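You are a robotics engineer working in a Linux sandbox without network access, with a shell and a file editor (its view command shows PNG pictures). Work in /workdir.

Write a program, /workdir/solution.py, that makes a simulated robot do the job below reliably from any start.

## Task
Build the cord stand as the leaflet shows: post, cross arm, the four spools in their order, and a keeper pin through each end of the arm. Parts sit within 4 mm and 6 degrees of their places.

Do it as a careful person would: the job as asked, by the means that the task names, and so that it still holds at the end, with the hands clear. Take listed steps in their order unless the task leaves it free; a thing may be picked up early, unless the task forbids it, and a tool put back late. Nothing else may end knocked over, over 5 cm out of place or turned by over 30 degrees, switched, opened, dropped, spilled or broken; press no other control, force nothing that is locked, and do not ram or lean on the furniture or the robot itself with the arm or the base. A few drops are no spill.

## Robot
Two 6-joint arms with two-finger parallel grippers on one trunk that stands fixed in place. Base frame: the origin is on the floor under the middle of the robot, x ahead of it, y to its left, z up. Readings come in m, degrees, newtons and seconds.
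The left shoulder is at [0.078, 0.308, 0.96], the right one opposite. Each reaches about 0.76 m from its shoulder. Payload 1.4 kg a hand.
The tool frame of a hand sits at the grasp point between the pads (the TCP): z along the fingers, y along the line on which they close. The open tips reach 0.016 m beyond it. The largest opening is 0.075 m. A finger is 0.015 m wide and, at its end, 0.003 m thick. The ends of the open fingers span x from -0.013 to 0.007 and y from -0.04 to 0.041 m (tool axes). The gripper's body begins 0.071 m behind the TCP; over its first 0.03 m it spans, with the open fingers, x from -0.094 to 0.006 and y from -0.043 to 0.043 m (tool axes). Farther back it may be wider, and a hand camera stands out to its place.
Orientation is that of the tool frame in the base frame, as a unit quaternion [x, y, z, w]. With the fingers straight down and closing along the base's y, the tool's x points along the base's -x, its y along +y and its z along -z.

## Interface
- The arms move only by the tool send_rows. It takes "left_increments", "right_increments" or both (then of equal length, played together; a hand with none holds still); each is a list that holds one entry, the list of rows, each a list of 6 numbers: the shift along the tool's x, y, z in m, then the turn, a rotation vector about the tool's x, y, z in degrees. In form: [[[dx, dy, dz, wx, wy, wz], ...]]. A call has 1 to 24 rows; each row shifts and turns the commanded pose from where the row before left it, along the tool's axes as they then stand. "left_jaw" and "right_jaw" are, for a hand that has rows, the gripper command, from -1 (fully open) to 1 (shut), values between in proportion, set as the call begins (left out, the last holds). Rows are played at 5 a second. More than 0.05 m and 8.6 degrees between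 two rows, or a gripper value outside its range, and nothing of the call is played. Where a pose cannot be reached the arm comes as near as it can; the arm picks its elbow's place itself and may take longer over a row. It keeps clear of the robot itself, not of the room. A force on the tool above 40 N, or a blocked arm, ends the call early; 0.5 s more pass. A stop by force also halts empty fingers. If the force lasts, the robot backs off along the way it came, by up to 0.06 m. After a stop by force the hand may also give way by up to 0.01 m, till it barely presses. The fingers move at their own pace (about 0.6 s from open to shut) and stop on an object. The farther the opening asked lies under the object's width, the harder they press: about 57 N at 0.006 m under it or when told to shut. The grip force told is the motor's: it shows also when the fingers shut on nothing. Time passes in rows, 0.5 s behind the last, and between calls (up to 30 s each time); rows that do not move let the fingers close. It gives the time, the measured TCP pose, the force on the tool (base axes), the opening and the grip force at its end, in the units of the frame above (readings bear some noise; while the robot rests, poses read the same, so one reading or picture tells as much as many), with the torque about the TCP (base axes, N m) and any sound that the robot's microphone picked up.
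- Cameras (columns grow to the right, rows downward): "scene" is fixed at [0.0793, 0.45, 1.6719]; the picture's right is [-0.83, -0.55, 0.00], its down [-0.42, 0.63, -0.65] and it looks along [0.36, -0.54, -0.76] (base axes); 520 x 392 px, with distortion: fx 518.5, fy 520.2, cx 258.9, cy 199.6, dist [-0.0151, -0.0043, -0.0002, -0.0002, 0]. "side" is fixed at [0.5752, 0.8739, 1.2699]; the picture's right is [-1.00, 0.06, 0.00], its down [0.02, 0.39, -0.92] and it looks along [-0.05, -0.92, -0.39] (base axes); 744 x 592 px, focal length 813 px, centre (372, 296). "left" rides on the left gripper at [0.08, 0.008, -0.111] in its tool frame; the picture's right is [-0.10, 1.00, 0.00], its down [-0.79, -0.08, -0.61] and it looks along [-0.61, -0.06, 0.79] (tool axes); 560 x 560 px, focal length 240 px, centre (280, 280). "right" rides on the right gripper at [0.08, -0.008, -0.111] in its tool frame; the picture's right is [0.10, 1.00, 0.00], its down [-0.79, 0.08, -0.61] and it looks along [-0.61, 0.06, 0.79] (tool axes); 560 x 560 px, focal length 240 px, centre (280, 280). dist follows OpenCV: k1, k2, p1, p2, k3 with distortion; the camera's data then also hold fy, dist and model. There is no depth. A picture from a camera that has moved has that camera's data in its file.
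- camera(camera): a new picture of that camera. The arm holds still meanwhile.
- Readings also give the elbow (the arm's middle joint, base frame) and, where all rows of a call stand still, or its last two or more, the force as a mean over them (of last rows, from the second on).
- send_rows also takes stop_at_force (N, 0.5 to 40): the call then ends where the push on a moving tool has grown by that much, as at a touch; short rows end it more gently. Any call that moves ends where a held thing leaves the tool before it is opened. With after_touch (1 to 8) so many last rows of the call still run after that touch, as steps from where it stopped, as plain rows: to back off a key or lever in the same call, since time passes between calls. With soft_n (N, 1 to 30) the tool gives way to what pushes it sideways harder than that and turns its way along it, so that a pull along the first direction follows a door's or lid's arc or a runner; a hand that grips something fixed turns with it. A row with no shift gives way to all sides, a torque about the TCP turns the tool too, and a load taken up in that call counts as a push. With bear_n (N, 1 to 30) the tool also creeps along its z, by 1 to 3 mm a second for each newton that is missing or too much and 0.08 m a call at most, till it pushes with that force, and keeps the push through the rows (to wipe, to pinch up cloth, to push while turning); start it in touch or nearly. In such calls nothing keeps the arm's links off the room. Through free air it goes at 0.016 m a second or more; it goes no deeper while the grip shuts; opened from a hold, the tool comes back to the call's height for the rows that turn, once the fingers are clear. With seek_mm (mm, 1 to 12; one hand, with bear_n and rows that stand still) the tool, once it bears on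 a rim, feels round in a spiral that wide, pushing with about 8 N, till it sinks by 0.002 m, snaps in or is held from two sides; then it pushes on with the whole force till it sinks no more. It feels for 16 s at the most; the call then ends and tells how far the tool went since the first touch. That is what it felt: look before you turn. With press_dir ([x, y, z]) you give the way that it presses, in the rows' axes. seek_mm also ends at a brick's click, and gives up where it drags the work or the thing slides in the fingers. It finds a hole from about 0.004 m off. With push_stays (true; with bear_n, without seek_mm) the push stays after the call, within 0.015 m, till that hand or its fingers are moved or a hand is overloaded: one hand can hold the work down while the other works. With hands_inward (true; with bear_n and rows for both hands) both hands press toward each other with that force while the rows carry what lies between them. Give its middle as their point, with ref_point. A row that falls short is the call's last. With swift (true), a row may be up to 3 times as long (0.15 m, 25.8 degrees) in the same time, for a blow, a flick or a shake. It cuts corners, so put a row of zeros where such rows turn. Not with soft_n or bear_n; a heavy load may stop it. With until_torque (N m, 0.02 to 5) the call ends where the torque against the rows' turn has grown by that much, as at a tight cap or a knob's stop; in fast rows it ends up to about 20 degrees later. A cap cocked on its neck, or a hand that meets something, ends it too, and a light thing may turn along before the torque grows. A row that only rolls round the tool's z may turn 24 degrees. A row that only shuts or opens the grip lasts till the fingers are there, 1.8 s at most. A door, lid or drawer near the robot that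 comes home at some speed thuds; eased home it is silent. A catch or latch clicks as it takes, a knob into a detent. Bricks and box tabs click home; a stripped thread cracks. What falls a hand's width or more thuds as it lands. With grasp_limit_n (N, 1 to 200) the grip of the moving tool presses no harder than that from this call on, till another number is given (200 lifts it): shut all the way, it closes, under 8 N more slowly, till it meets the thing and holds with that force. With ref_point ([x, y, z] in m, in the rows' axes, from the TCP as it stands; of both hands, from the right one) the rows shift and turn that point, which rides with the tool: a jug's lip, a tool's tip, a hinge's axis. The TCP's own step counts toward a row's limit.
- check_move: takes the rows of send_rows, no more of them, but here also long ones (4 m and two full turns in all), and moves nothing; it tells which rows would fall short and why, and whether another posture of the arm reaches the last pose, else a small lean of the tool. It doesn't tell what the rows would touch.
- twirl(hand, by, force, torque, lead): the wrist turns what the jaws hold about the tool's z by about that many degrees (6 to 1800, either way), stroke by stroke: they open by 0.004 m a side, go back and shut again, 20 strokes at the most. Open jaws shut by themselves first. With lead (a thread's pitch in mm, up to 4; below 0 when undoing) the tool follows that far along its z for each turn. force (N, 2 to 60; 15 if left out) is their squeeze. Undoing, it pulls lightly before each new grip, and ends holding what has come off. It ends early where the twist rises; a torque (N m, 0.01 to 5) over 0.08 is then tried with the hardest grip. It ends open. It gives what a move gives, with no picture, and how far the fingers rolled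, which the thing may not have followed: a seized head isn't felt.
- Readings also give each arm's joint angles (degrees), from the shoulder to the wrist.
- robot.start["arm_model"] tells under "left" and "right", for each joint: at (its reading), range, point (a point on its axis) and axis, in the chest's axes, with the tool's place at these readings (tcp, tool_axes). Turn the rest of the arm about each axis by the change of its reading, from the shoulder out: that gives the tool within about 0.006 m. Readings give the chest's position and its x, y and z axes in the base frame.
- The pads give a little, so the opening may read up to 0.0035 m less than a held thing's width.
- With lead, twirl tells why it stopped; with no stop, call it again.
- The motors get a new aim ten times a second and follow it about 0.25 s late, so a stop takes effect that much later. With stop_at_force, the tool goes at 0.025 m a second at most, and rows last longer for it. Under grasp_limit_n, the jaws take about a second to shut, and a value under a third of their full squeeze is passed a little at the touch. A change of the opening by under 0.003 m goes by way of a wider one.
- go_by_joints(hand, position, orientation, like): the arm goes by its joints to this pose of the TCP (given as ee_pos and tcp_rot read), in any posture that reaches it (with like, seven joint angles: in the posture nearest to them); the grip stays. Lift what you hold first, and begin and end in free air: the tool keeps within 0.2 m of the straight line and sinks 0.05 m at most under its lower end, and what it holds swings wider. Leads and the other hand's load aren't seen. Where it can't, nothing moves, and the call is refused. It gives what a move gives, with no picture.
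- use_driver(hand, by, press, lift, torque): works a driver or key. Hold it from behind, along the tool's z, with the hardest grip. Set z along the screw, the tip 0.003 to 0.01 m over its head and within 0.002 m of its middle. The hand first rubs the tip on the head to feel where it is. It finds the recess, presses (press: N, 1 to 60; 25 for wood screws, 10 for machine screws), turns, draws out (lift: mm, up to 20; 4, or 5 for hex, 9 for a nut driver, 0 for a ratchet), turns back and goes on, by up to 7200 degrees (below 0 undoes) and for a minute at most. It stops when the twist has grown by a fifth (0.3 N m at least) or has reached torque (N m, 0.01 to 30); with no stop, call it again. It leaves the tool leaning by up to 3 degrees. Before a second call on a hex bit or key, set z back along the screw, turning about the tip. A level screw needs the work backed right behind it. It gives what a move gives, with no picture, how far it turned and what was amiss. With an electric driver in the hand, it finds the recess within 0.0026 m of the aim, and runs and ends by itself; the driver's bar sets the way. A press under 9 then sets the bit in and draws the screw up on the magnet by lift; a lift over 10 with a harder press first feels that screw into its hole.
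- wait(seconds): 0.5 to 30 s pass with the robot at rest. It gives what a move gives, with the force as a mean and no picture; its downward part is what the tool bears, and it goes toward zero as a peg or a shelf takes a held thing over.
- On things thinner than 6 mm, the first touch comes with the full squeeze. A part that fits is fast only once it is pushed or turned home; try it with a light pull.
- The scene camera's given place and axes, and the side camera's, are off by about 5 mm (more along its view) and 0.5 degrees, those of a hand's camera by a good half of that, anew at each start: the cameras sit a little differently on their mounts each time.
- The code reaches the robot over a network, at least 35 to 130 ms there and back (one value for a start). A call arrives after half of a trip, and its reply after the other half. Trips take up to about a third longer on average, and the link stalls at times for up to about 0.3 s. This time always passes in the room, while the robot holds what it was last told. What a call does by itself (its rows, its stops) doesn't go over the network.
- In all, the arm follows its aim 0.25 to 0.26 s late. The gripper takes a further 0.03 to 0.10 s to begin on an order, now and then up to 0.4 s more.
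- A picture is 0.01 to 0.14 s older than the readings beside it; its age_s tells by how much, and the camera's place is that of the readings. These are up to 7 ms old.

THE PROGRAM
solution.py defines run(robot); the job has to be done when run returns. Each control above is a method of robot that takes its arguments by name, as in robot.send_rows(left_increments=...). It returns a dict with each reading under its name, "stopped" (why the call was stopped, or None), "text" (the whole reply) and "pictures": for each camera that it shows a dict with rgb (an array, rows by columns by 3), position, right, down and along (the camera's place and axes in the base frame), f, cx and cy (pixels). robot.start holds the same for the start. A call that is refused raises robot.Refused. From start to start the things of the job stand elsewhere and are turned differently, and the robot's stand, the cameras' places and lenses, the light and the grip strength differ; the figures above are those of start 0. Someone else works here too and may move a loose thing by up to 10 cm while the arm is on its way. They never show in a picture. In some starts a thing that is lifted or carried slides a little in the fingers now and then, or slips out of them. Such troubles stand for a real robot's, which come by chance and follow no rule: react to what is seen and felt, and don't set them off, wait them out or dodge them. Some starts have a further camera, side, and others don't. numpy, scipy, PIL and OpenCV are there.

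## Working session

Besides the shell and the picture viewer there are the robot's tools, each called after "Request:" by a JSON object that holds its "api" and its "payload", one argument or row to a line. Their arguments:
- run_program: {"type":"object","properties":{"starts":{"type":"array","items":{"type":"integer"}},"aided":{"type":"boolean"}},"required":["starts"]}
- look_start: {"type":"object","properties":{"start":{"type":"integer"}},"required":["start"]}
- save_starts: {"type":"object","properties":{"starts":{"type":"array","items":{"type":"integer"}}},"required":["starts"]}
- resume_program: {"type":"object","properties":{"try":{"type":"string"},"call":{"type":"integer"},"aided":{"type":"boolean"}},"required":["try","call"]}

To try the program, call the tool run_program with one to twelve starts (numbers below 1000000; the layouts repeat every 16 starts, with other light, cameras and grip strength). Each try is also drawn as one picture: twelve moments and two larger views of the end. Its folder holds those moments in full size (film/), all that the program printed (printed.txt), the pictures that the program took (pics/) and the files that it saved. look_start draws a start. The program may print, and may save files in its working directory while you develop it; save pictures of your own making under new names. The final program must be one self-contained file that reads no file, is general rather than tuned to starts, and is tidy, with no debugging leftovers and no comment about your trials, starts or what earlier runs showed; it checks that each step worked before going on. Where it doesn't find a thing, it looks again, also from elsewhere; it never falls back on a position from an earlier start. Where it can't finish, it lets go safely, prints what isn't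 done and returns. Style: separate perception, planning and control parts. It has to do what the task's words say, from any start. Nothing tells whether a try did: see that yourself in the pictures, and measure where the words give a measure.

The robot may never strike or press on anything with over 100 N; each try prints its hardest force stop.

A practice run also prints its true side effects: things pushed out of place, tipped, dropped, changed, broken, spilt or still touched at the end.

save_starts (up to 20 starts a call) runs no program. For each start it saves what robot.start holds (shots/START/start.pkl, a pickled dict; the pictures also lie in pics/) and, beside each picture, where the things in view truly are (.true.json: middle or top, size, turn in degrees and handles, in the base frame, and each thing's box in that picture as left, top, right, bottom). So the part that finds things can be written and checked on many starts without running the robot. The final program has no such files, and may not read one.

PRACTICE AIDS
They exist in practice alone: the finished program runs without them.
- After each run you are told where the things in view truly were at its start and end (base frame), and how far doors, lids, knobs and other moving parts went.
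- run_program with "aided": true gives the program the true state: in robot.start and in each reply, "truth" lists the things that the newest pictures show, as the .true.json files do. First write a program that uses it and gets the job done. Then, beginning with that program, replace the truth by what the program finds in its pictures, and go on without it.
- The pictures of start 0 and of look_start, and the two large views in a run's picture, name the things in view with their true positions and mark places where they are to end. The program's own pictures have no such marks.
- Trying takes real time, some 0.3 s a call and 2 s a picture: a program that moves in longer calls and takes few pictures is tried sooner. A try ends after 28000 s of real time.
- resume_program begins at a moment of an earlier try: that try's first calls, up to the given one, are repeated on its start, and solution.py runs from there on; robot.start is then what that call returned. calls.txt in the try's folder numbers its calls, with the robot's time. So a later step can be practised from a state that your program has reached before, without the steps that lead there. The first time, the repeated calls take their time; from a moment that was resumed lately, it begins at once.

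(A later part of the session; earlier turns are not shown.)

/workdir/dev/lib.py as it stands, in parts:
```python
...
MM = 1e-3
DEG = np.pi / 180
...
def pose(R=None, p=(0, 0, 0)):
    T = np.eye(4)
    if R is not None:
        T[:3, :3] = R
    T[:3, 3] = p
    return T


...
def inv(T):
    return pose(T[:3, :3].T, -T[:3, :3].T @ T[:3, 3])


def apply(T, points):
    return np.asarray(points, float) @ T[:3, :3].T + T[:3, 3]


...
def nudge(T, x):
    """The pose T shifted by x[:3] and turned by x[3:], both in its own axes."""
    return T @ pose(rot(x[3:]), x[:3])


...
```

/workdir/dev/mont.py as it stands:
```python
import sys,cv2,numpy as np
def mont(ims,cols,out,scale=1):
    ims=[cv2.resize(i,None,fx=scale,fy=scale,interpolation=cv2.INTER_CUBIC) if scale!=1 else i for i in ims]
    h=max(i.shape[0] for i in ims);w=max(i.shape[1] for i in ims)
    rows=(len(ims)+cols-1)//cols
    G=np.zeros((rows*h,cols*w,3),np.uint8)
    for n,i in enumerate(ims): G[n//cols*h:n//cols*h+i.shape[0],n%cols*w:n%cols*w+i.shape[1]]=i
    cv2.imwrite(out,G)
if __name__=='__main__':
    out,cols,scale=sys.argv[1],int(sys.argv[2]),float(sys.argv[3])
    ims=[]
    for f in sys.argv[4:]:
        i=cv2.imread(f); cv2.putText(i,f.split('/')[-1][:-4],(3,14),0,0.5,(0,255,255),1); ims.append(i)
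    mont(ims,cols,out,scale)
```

View /workdir/v/c.png

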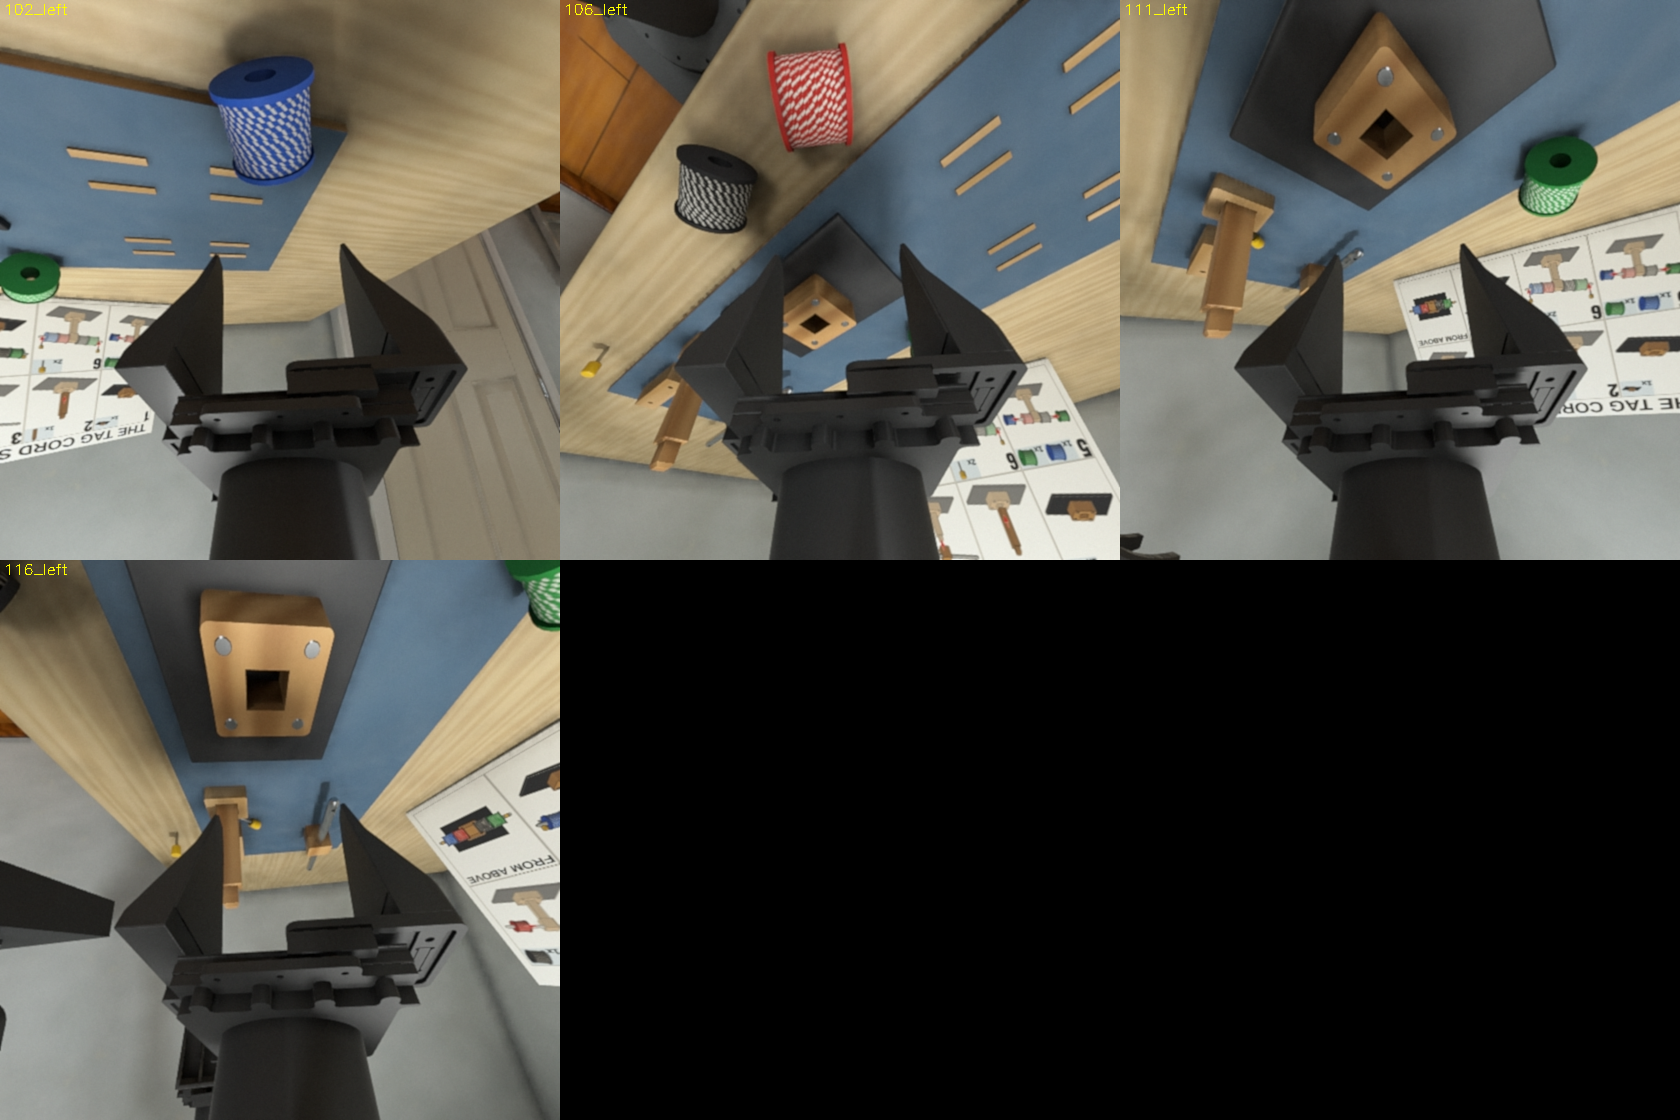

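View /workdir/v/a.png

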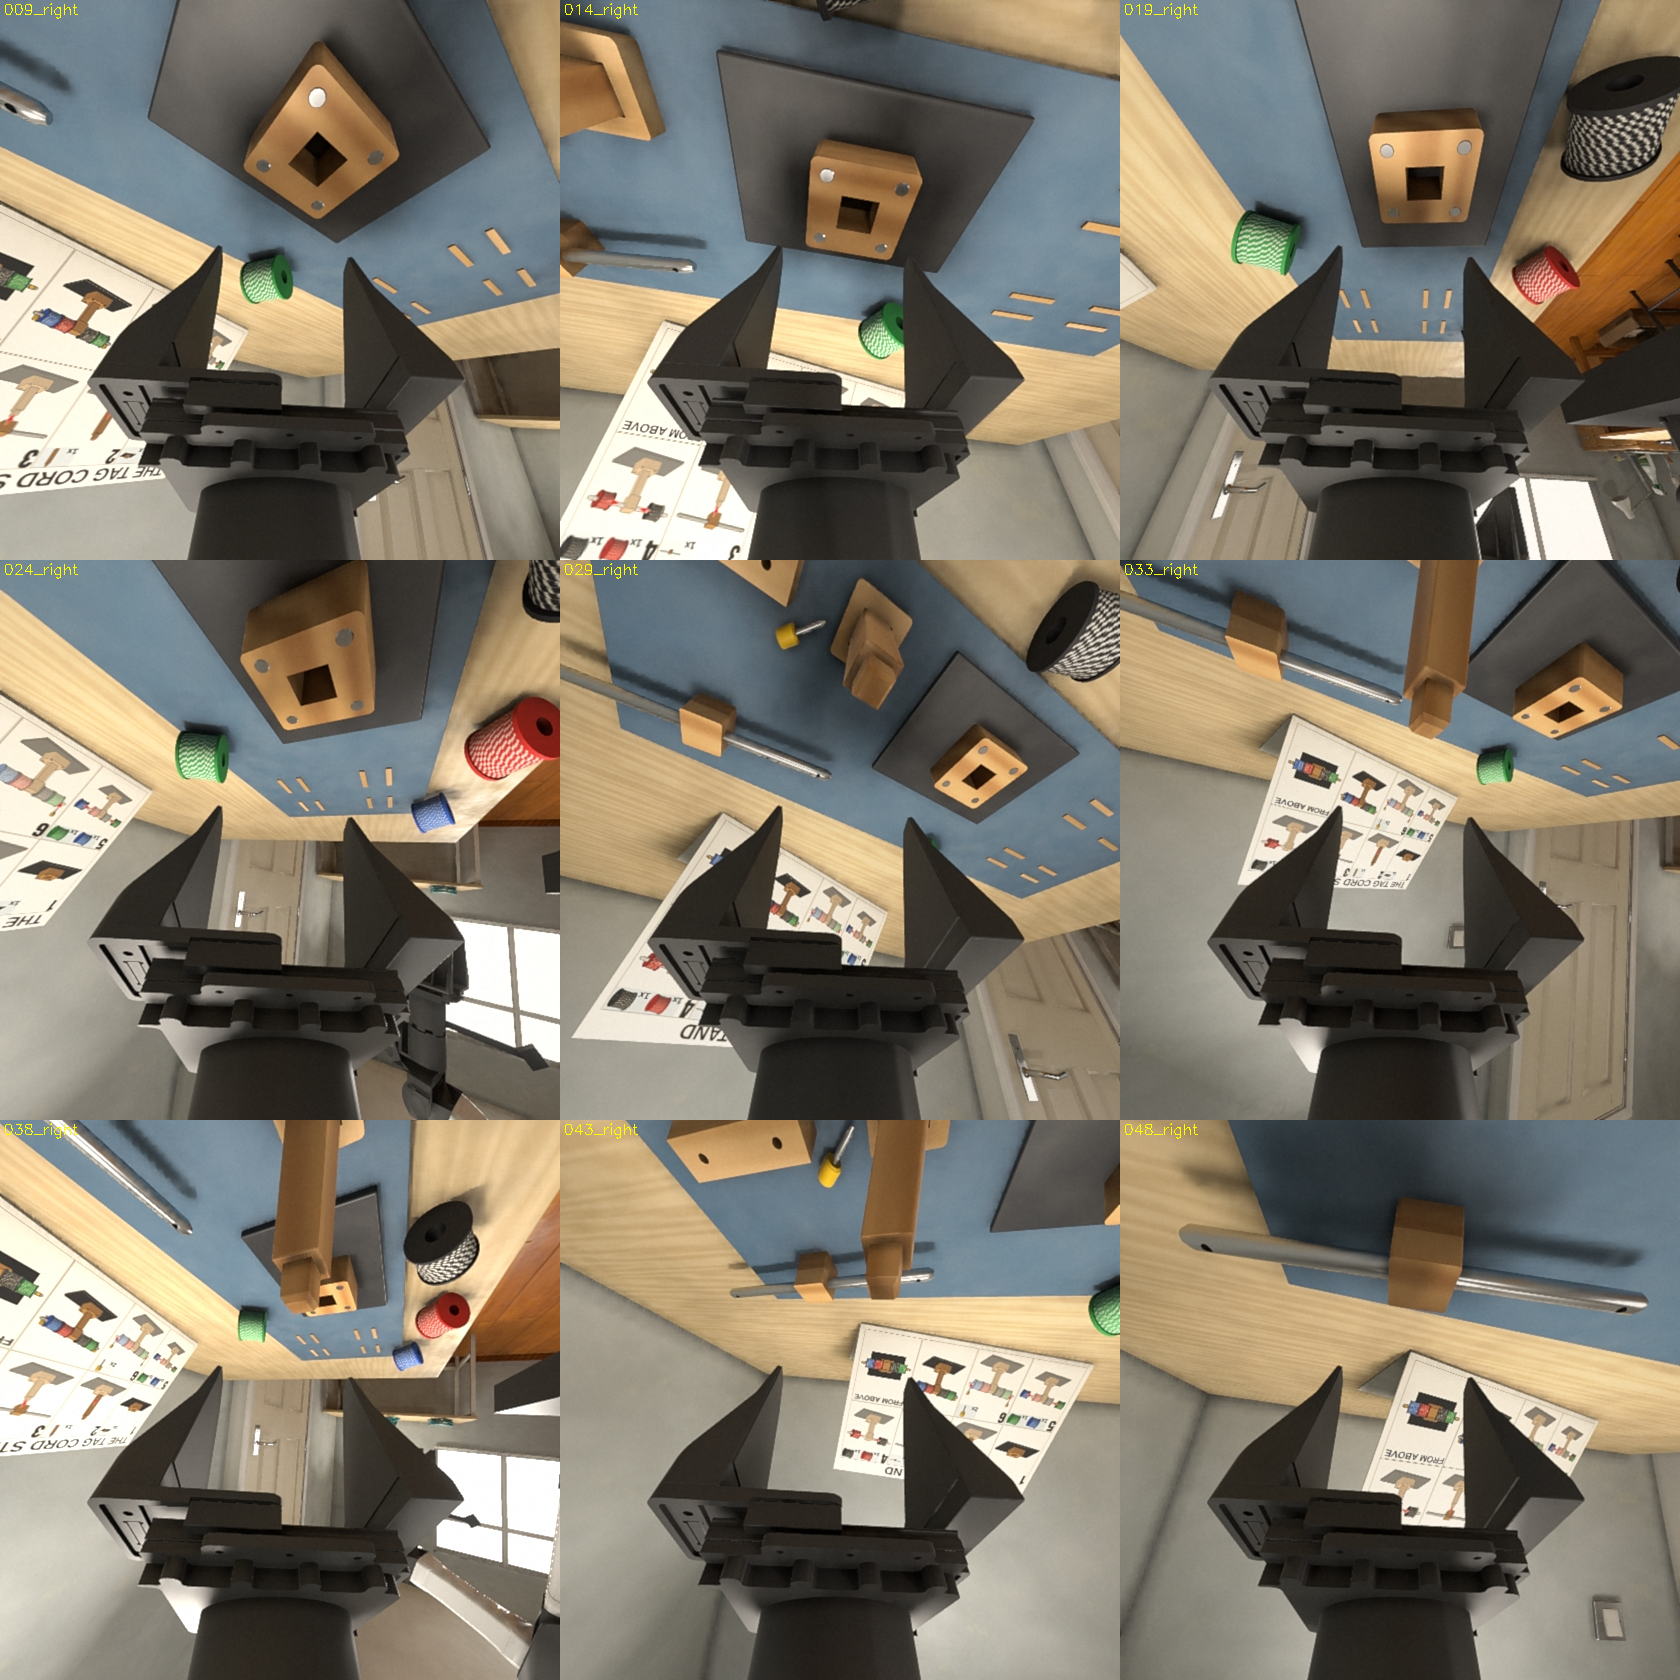

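View /workdir/v/b.png

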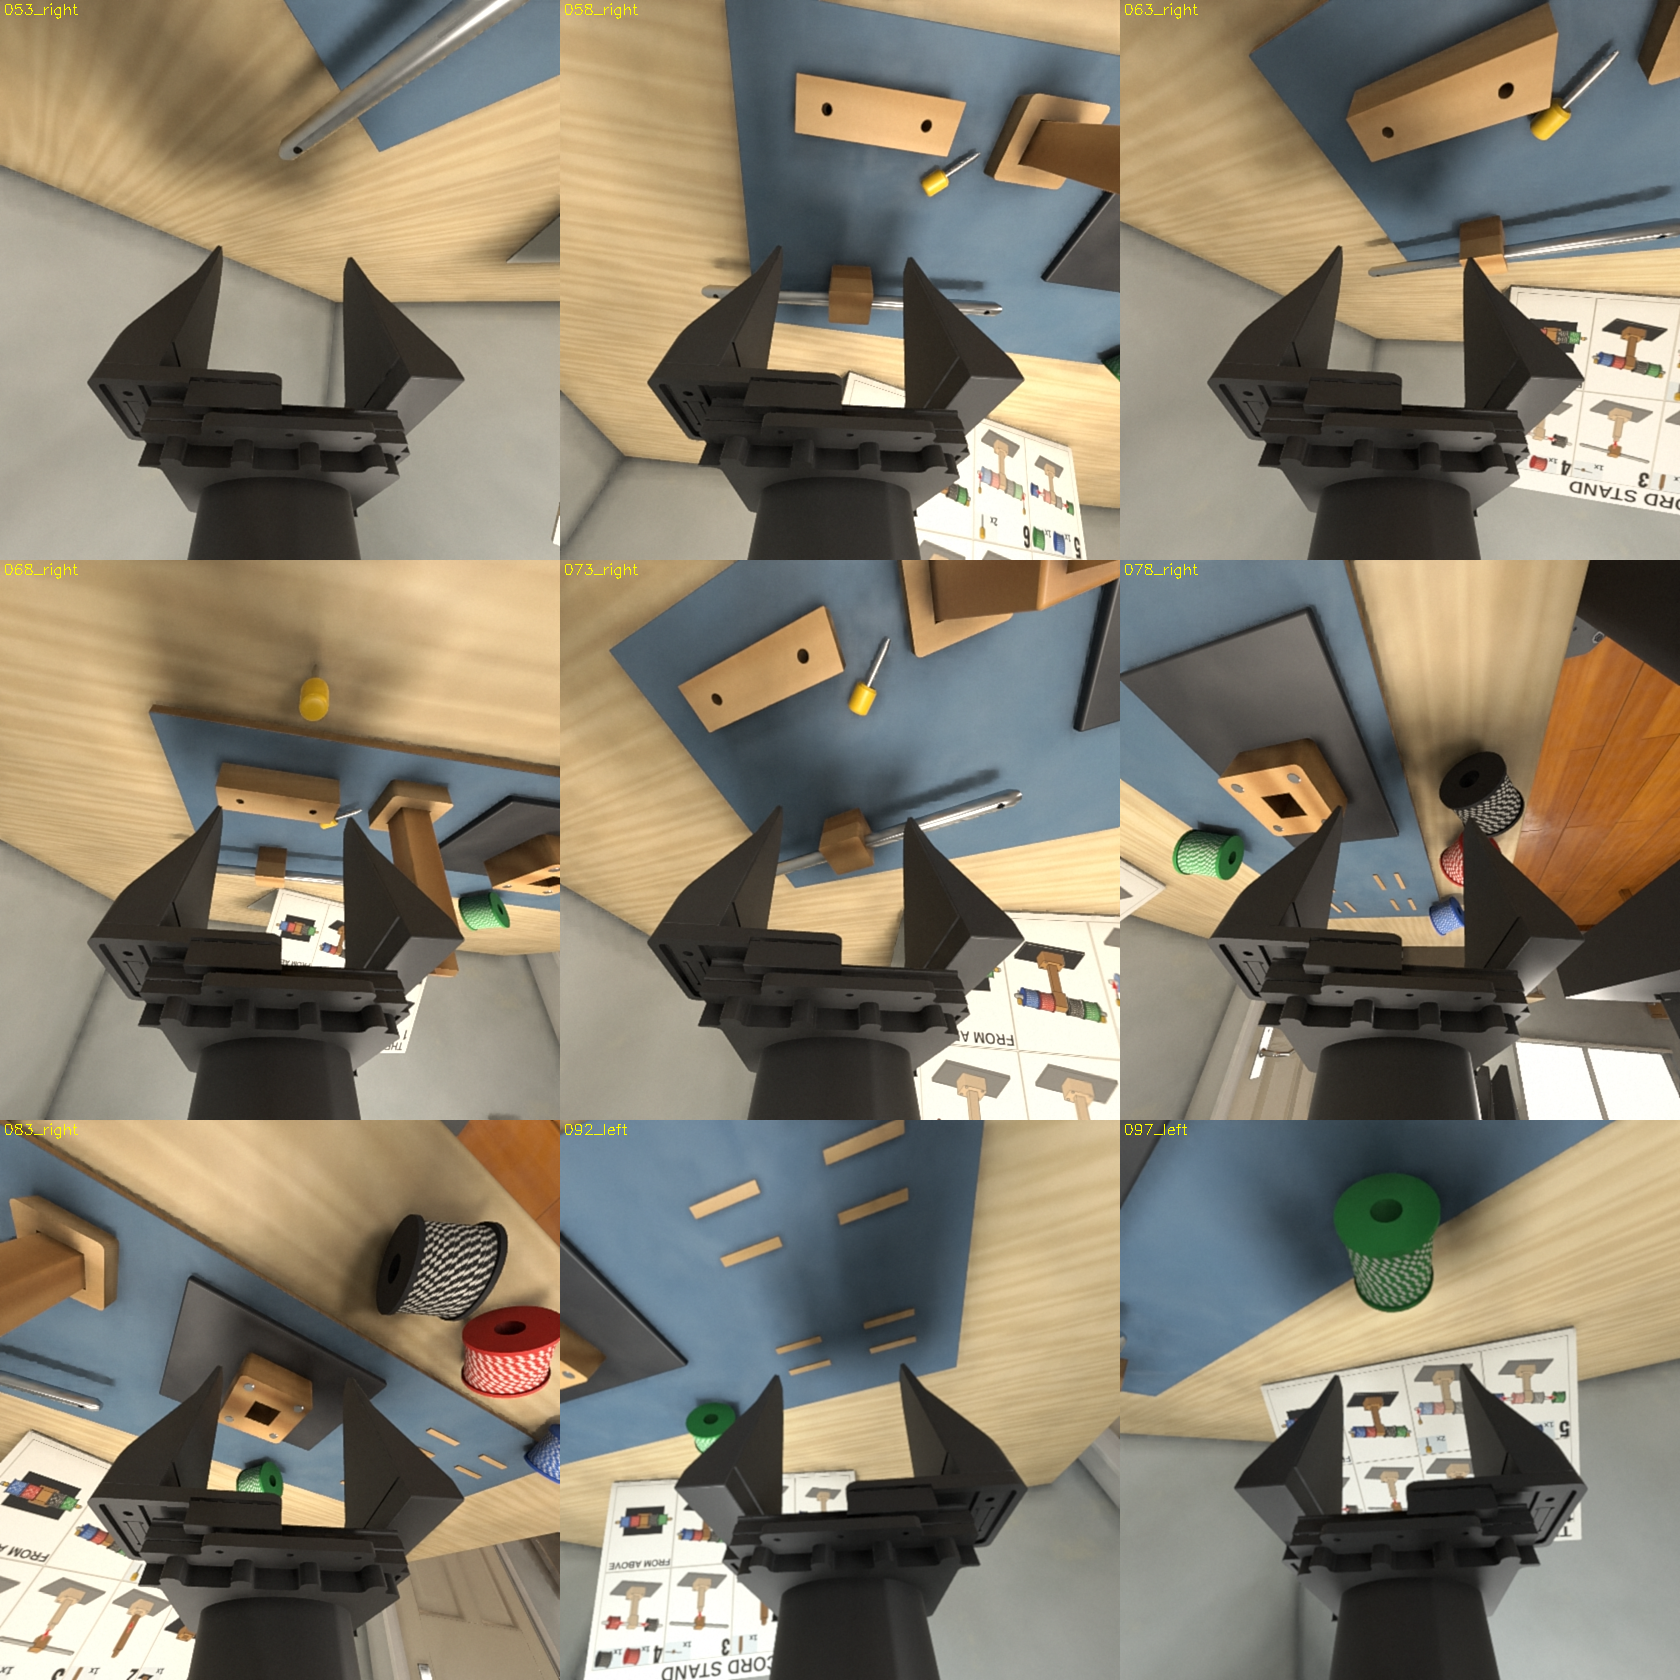

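```bash
cd /workdir; cat > dev/crop.py <<'E'
import sys,cv2,numpy as np
from mont import mont
def crops(out,cols,size,items):
    ims=[]
    for f,x,y,r,*rest in items:
        i=cv2.imread(f); i=cv2.copyMakeBorder(i,200,200,200,200,0)
        c=i[200+y-r:200+y+r,200+x-r:200+x+r]
        if rest: c=c[::-1,::-1]
        ims.append(cv2.resize(c,(size,size),interpolation=cv2.INTER_CUBIC))
    mont(ims,cols,out)
E
cd dev; python3 - <<'E'
from crop import crops
P='/workdir/runs/005_start1/pics/'
crops('/workdir/v/a.png',3,520,[(P+'048_right.png',500,185,35),(P+'048_right.png',90,122,35),(P+'009_right.png',30,105,30),(P+'053_right.png',300,145,30),(P+'073_right.png',310,118,45),(P+'063_right.png',460,95,55),(P+'033_right.png',310,145,45),(P+'048_right.png',305,135,65),(P+'097_left.png',268,120,80)])
crops('/workdir/v/b.png',2,780,[(P+'083_right.png',45,370,55,1),(P+'116_left.png',475,270,60,1),(P+'073_right.png',490,430,70,1),(P+'009_right.png',80,310,80,1)])
E
```

```text
(no output)
```

View /workdir/v/a.png

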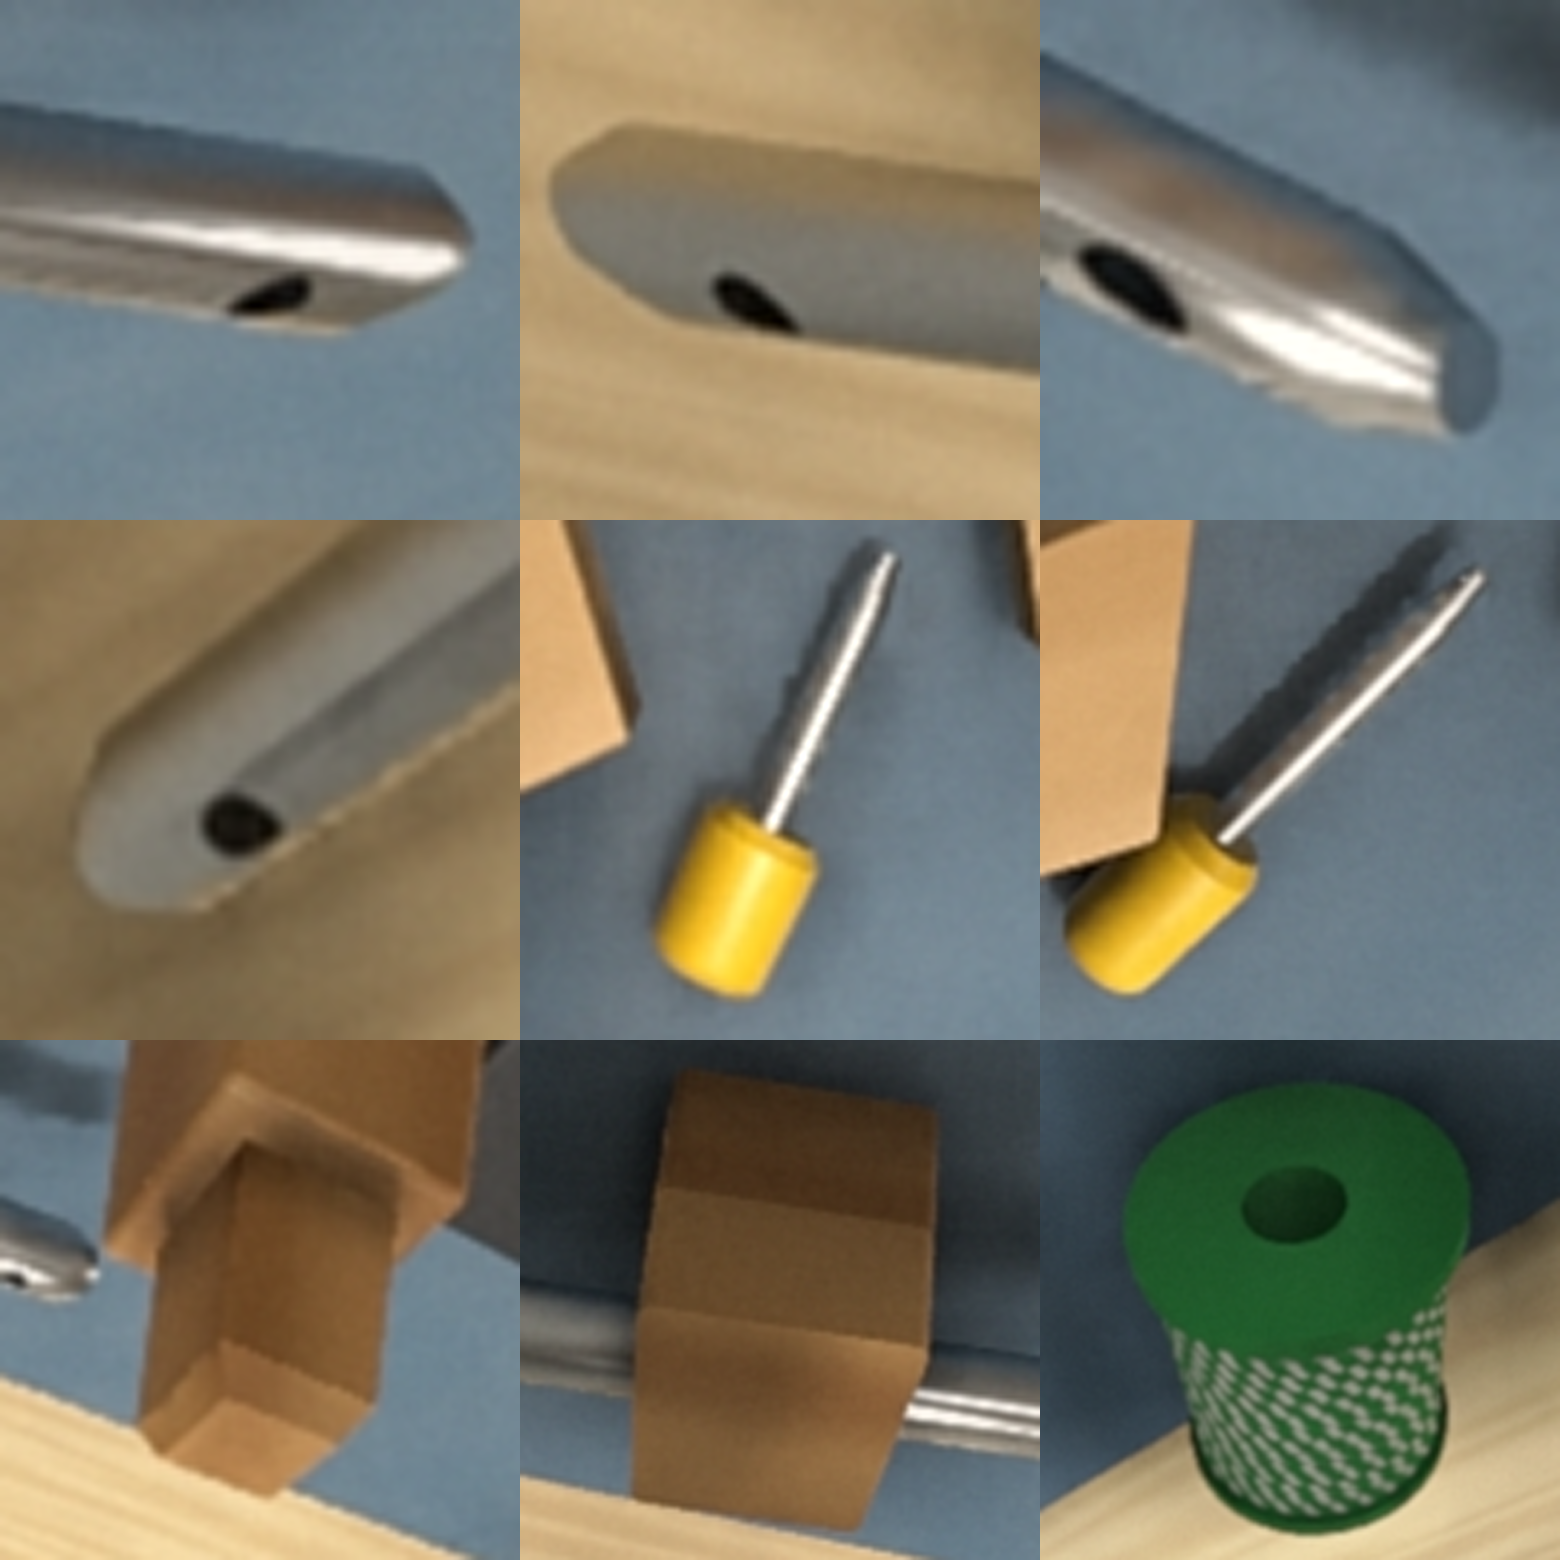

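View /workdir/v/b.png

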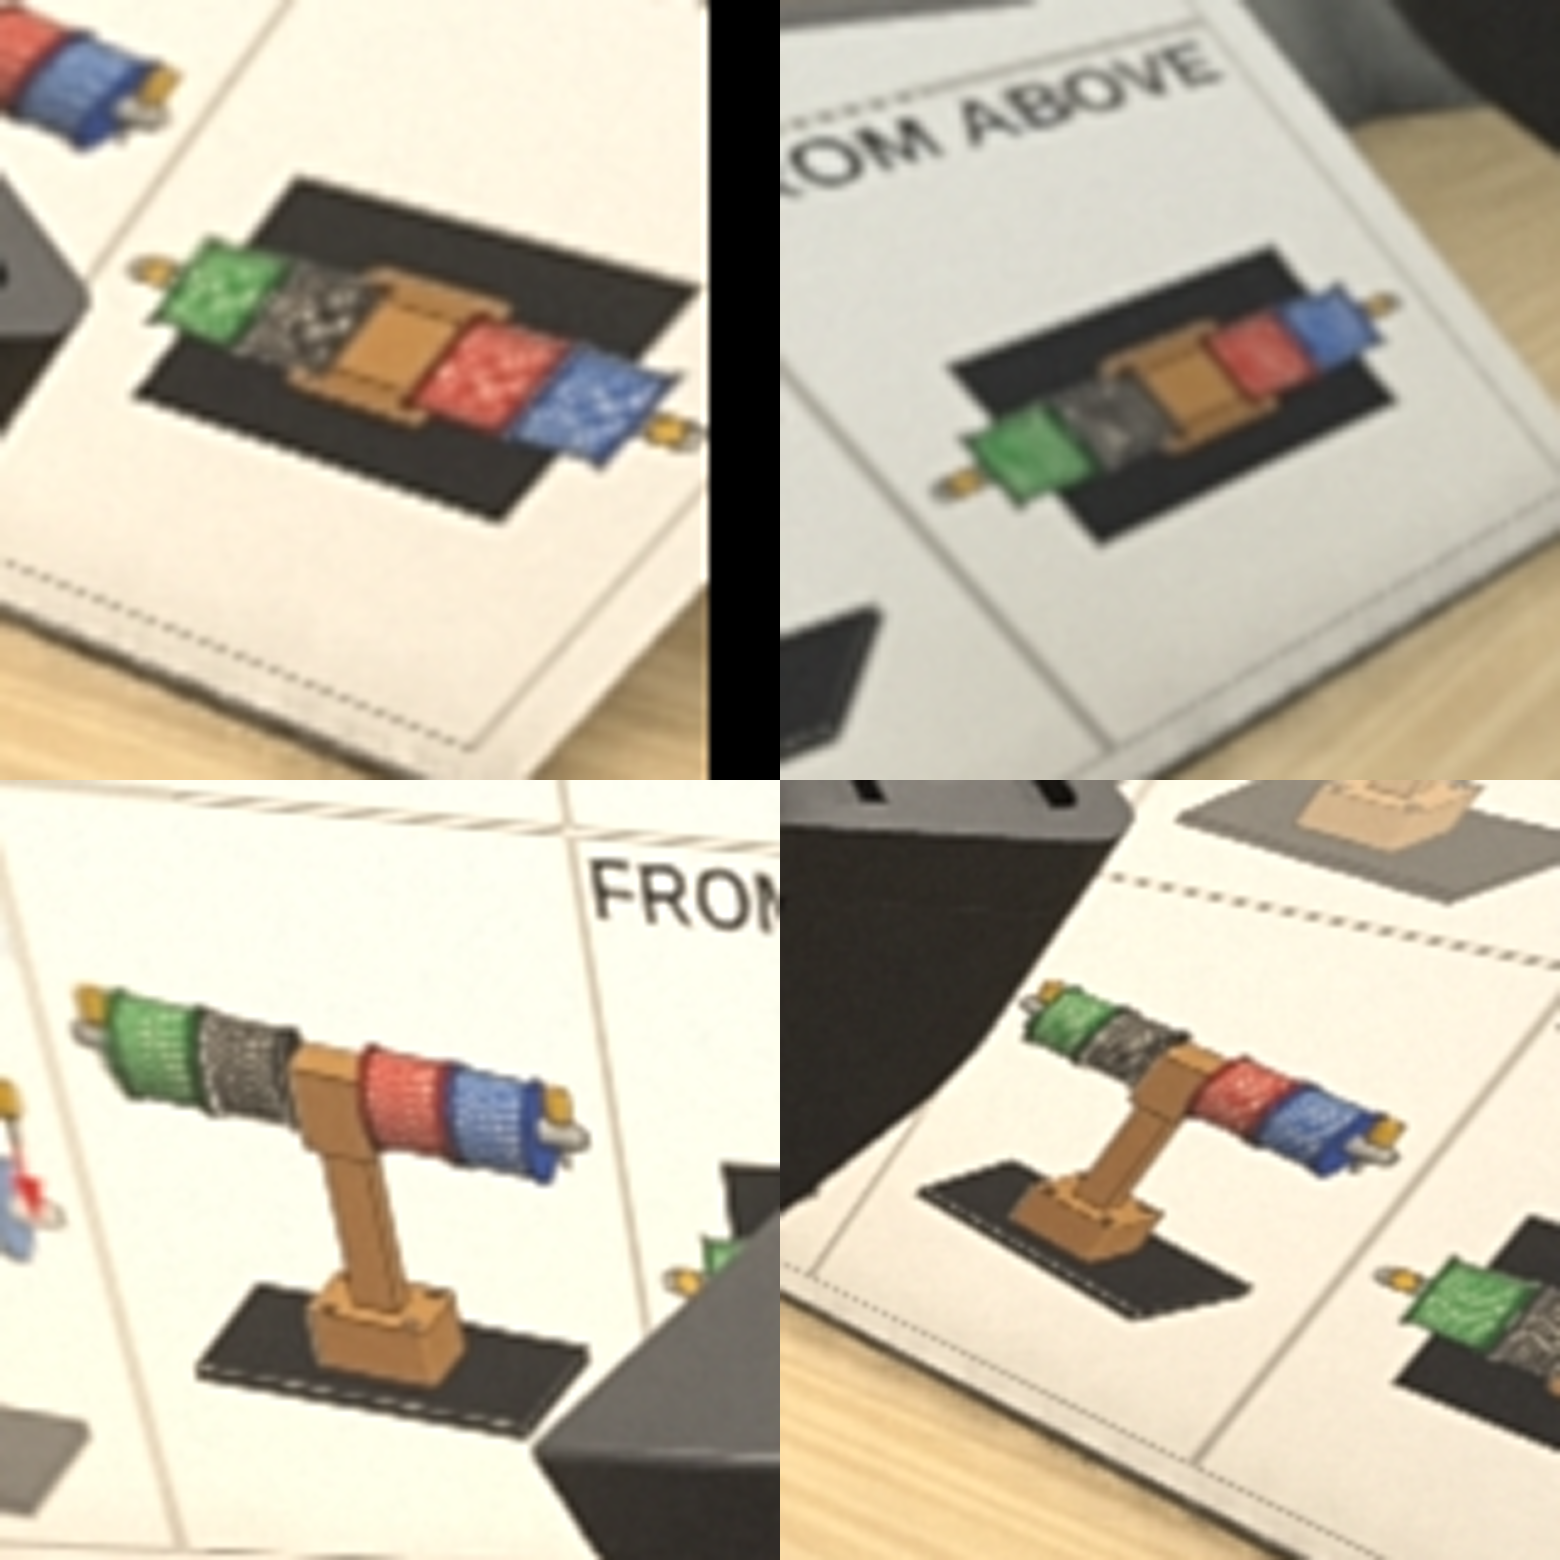

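```bash
cd /workdir; cat > dev/an4.py <<'E'
import sys,pickle; sys.path.insert(0,'dev')
from lib import *
from mont import mont
from scipy.optimize import least_squares
np.set_printoptions(precision=1,suppress=True,linewidth=200)
# hand-picked points of a few pictures -> rough sizes
L=pickle.load(open('runs/005_start1/log.pkl','rb'))
pics=[(c,p) for n,k,r in L[1:] for c,p in r['pictures'].items()]
L3=pickle.load(open('runs/003_start1/log.pkl','rb'))
pics+=[(c,p) for n,k,r in L3 for c,p in r['pictures'].items() if c in('left','right')]
def camT(p): return pose(Rotation.from_matrix(np.c_[p['right'],p['down'],p['along']]).as_matrix(),p['position'])
def proj(T,X):
    Y=apply(inv(T),X); return 279.5+240.4*Y[:,:2]/Y[:,2:],Y[:,2]
c=np.array([.475,-.025,.749])
gx,gy=np.meshgrid(np.arange(-.15,.151,.006),np.arange(-.37,.371,.008)); G=np.c_[gx.ravel(),gy.ravel(),0*gx.ravel()]
lab=((abs(G[:,0])<.12)&(abs(G[:,1])<.34)&~((abs(G[:,0]+.04)<.06)&(abs(G[:,1])<.085)))*2.-1
out=[];ims=[]
from scipy.optimize import minimize
from scipy.ndimage import map_coordinates
for cam,p in pics:
    im=p['rgb'].astype(np.float32)+8
    b=np.tanh((np.log(im[...,2]/im[...,0])-0.2)*8)
    m=np.ones((560,560),np.float32); cv2.fillPoly(m,[np.int32([[218,240],[80,380],[0,560],[560,560],[470,375],[345,240],[340,365],[222,365]])],0)
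    T0=camT(p); x=np.zeros(6)
    for sg in(8,3,1.2):
        bb=cv2.GaussianBlur(b*m,(0,0),sg)
        def cost(x):
            uv,z=proj(nudge(T0,x*[MM*3,MM*3,MM*3,DEG,DEG,DEG]),G+c); ok=z>.03
            return -(map_coordinates(bb,uv[ok].T[::-1],order=1)*lab[ok]*(0.2/z[ok])).sum()/30+0.02*(x**2).sum()
        x=minimize(cost,x,method='BFGS',options=dict(eps=0.02,maxiter=40)).x
    T=nudge(T0,x*[MM*3,MM*3,MM*3,DEG,DEG,DEG]); out.append((cam,p,T)); print(cam,x*[3,3,3,1,1,1])
pickle.dump(out,open('v/rough.pkl','wb'))
E
python3 dev/an4.py
cat > dev/an5.py <<'E'
import sys,pickle; sys.path.insert(0,'dev')
from lib import *
from mont import mont
out=pickle.load(open('v/rough.pkl','rb'))
def proj(T,X):
    Y=apply(inv(T),X); return 279.5+240.4*Y[:,:2]/Y[:,2:],Y[:,2]
c=np.array([.475,-.025,.749])
def ortho(i,z,x0=-.14,x1=.14,y0=-.36,y1=.36,res=.00045):
    cam,p,T=out[i]; gy,gx=np.meshgrid(np.arange(y0,y1,res),np.arange(x0,x1,res))
    uv,zz=proj(T,np.c_[gx.ravel(),gy.ravel(),z+0*gx.ravel()]+c); uv=uv.reshape(*gx.shape,2).astype(np.float32)
    im=cv2.remap(p['rgb'][...,::-1].copy(),uv[...,0],uv[...,1],cv2.INTER_CUBIC)
    for y in np.arange(-.36,.36,.02):
        u=int((y-y0)/res); cv2.line(im,(u,0),(u,8),(0,255,255)); cv2.putText(im,'%d'%round(y*1e3),(u-10,20),0,.33,(0,0,255)); im[::6,min(max(u,0),im.shape[1]-1)]=(0,255,255)
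    for x in np.arange(-.14,.14,.02):
        u=int((x-x0)/res); cv2.putText(im,'%d'%round(x*1e3),(0,u+4),0,.33,(0,0,255)); im[min(max(u,0),im.shape[0]-1),::6]=(0,255,255)
    return im
mont([ortho(26,0.002),ortho(31,0.014)],1,'v/a.png')
E
python3 dev/an5.py
```

```text
right [-6.  -8.   2.6  1.9 -1.8 -3.3]
right [-7.5 -7.3  1.1  0.8 -2.8 -4.8]
right [-3.4 -8.   5.5  2.9 -0.5 -2.2]
right [-3.4 -6.8  5.   3.3  0.7 -2.1]
right [  1.5 -11.5  -1.2   0.9  -1.4  -4.2]
right [ -0.2 -11.4   8.2   2.4   0.7  -3.2]
right [-1.  -8.2  2.2  2.8  0.8 -1.3]
right [-2.2 -4.6 10.2  0.9 -0.5 -6.1]
right [ 0.8 -0.5 -2.7  2.8  1.9 -2.1]
right [-5.4 -8.  -1.   1.6 -0.7 -2.8]
right [-4.3  2.4 -5.2  2.1 -0.4 -2.6]
right [-7.   0.3 -3.4  0.4 -0.4 -0.9]
right [ 3.4  5.   0.5  3.8  0.  -4.4]
right [-3.4 -5.  -1.4  0.9 -3.2 -2.9]
right [-12.3  -9.1  -0.2   2.9   0.2  -2. ]
right [-11.   -3.7   5.2   1.7  -0.5  -4.4]
left [ 3.1 -1.3 -3.4 -0.   0.5  1.3]
left [-0.3  0.3 -0.6 -0.3 -0.1  0.2]
left [-2.1 -1.7 -0.1 -2.8  1.   2.2]
left [-6.4 -0.8 -3.3 -1.3  2.2  2.7]
left [ 0.9  0.9  1.  -0.1  0.5  1.6]
left [ 3.4 -0.5  2.2 -0.4  0.4  1.4]
right [-2.2 -3.   1.7  1.7 -1.8 -3.6]
left [-2.2 -6.7 -2.8 -3.2  1.   2.5]
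left [ 0.3  0.4  4.5 -1.2  1.2  2.4]
left [-3.1 -4.1 -4.3 -1.9  1.4  2.1]
left [ 3.1 -0.1  0.3 -0.2  0.1  2.8]
left [ 2.6 -3.  -1.5 -2.2  1.1  2.4]
left [ 0.3  4.3  0.1 -0.2 -0.1  2.5]
left [10.9  1.4  7.  -2.4  0.   4.2]
left [-0.2 -0.9  0.4  0.7  0.1  0. ]
right [-5.1 -4.6  1.3  0.8 -0.7 -3.6]
right [-0.5  6.8  6.2  3.3 -1.6 -3.7]
right [-3.  -9.   7.6  0.1 -0.7 -5. ]
right [-5.6 -3.3 -1.3  2.5 -1.6 -4.5]
right [-3.4 -6.4  2.7  1.6 -1.4 -3.3]
right [-3.5 -7.9  4.5  3.4  4.8 -3.3]
right [-1.4 -9.9 -4.9  0.3 -0.7 -3.1]
right [-7.5 -1.6 -2.   1.7 -0.7 -3.8]
right [-2.2 -3.  -2.7  1.4 -0.  -1.7]
right [-2.1  4.3  2.1 -3.  -2.2  1.1]
right [ 0.1  7.4 10.9 -5.  -1.7 -3.9]
right [ 2.4  7.2 15.2  1.7 -0.3 -4.4]
right [-3.3 -5.9  5.1  0.9 -1.5 -3.2]
right [ 1.6 -5.5  1.1 -0.1 -2.  -4.8]
```

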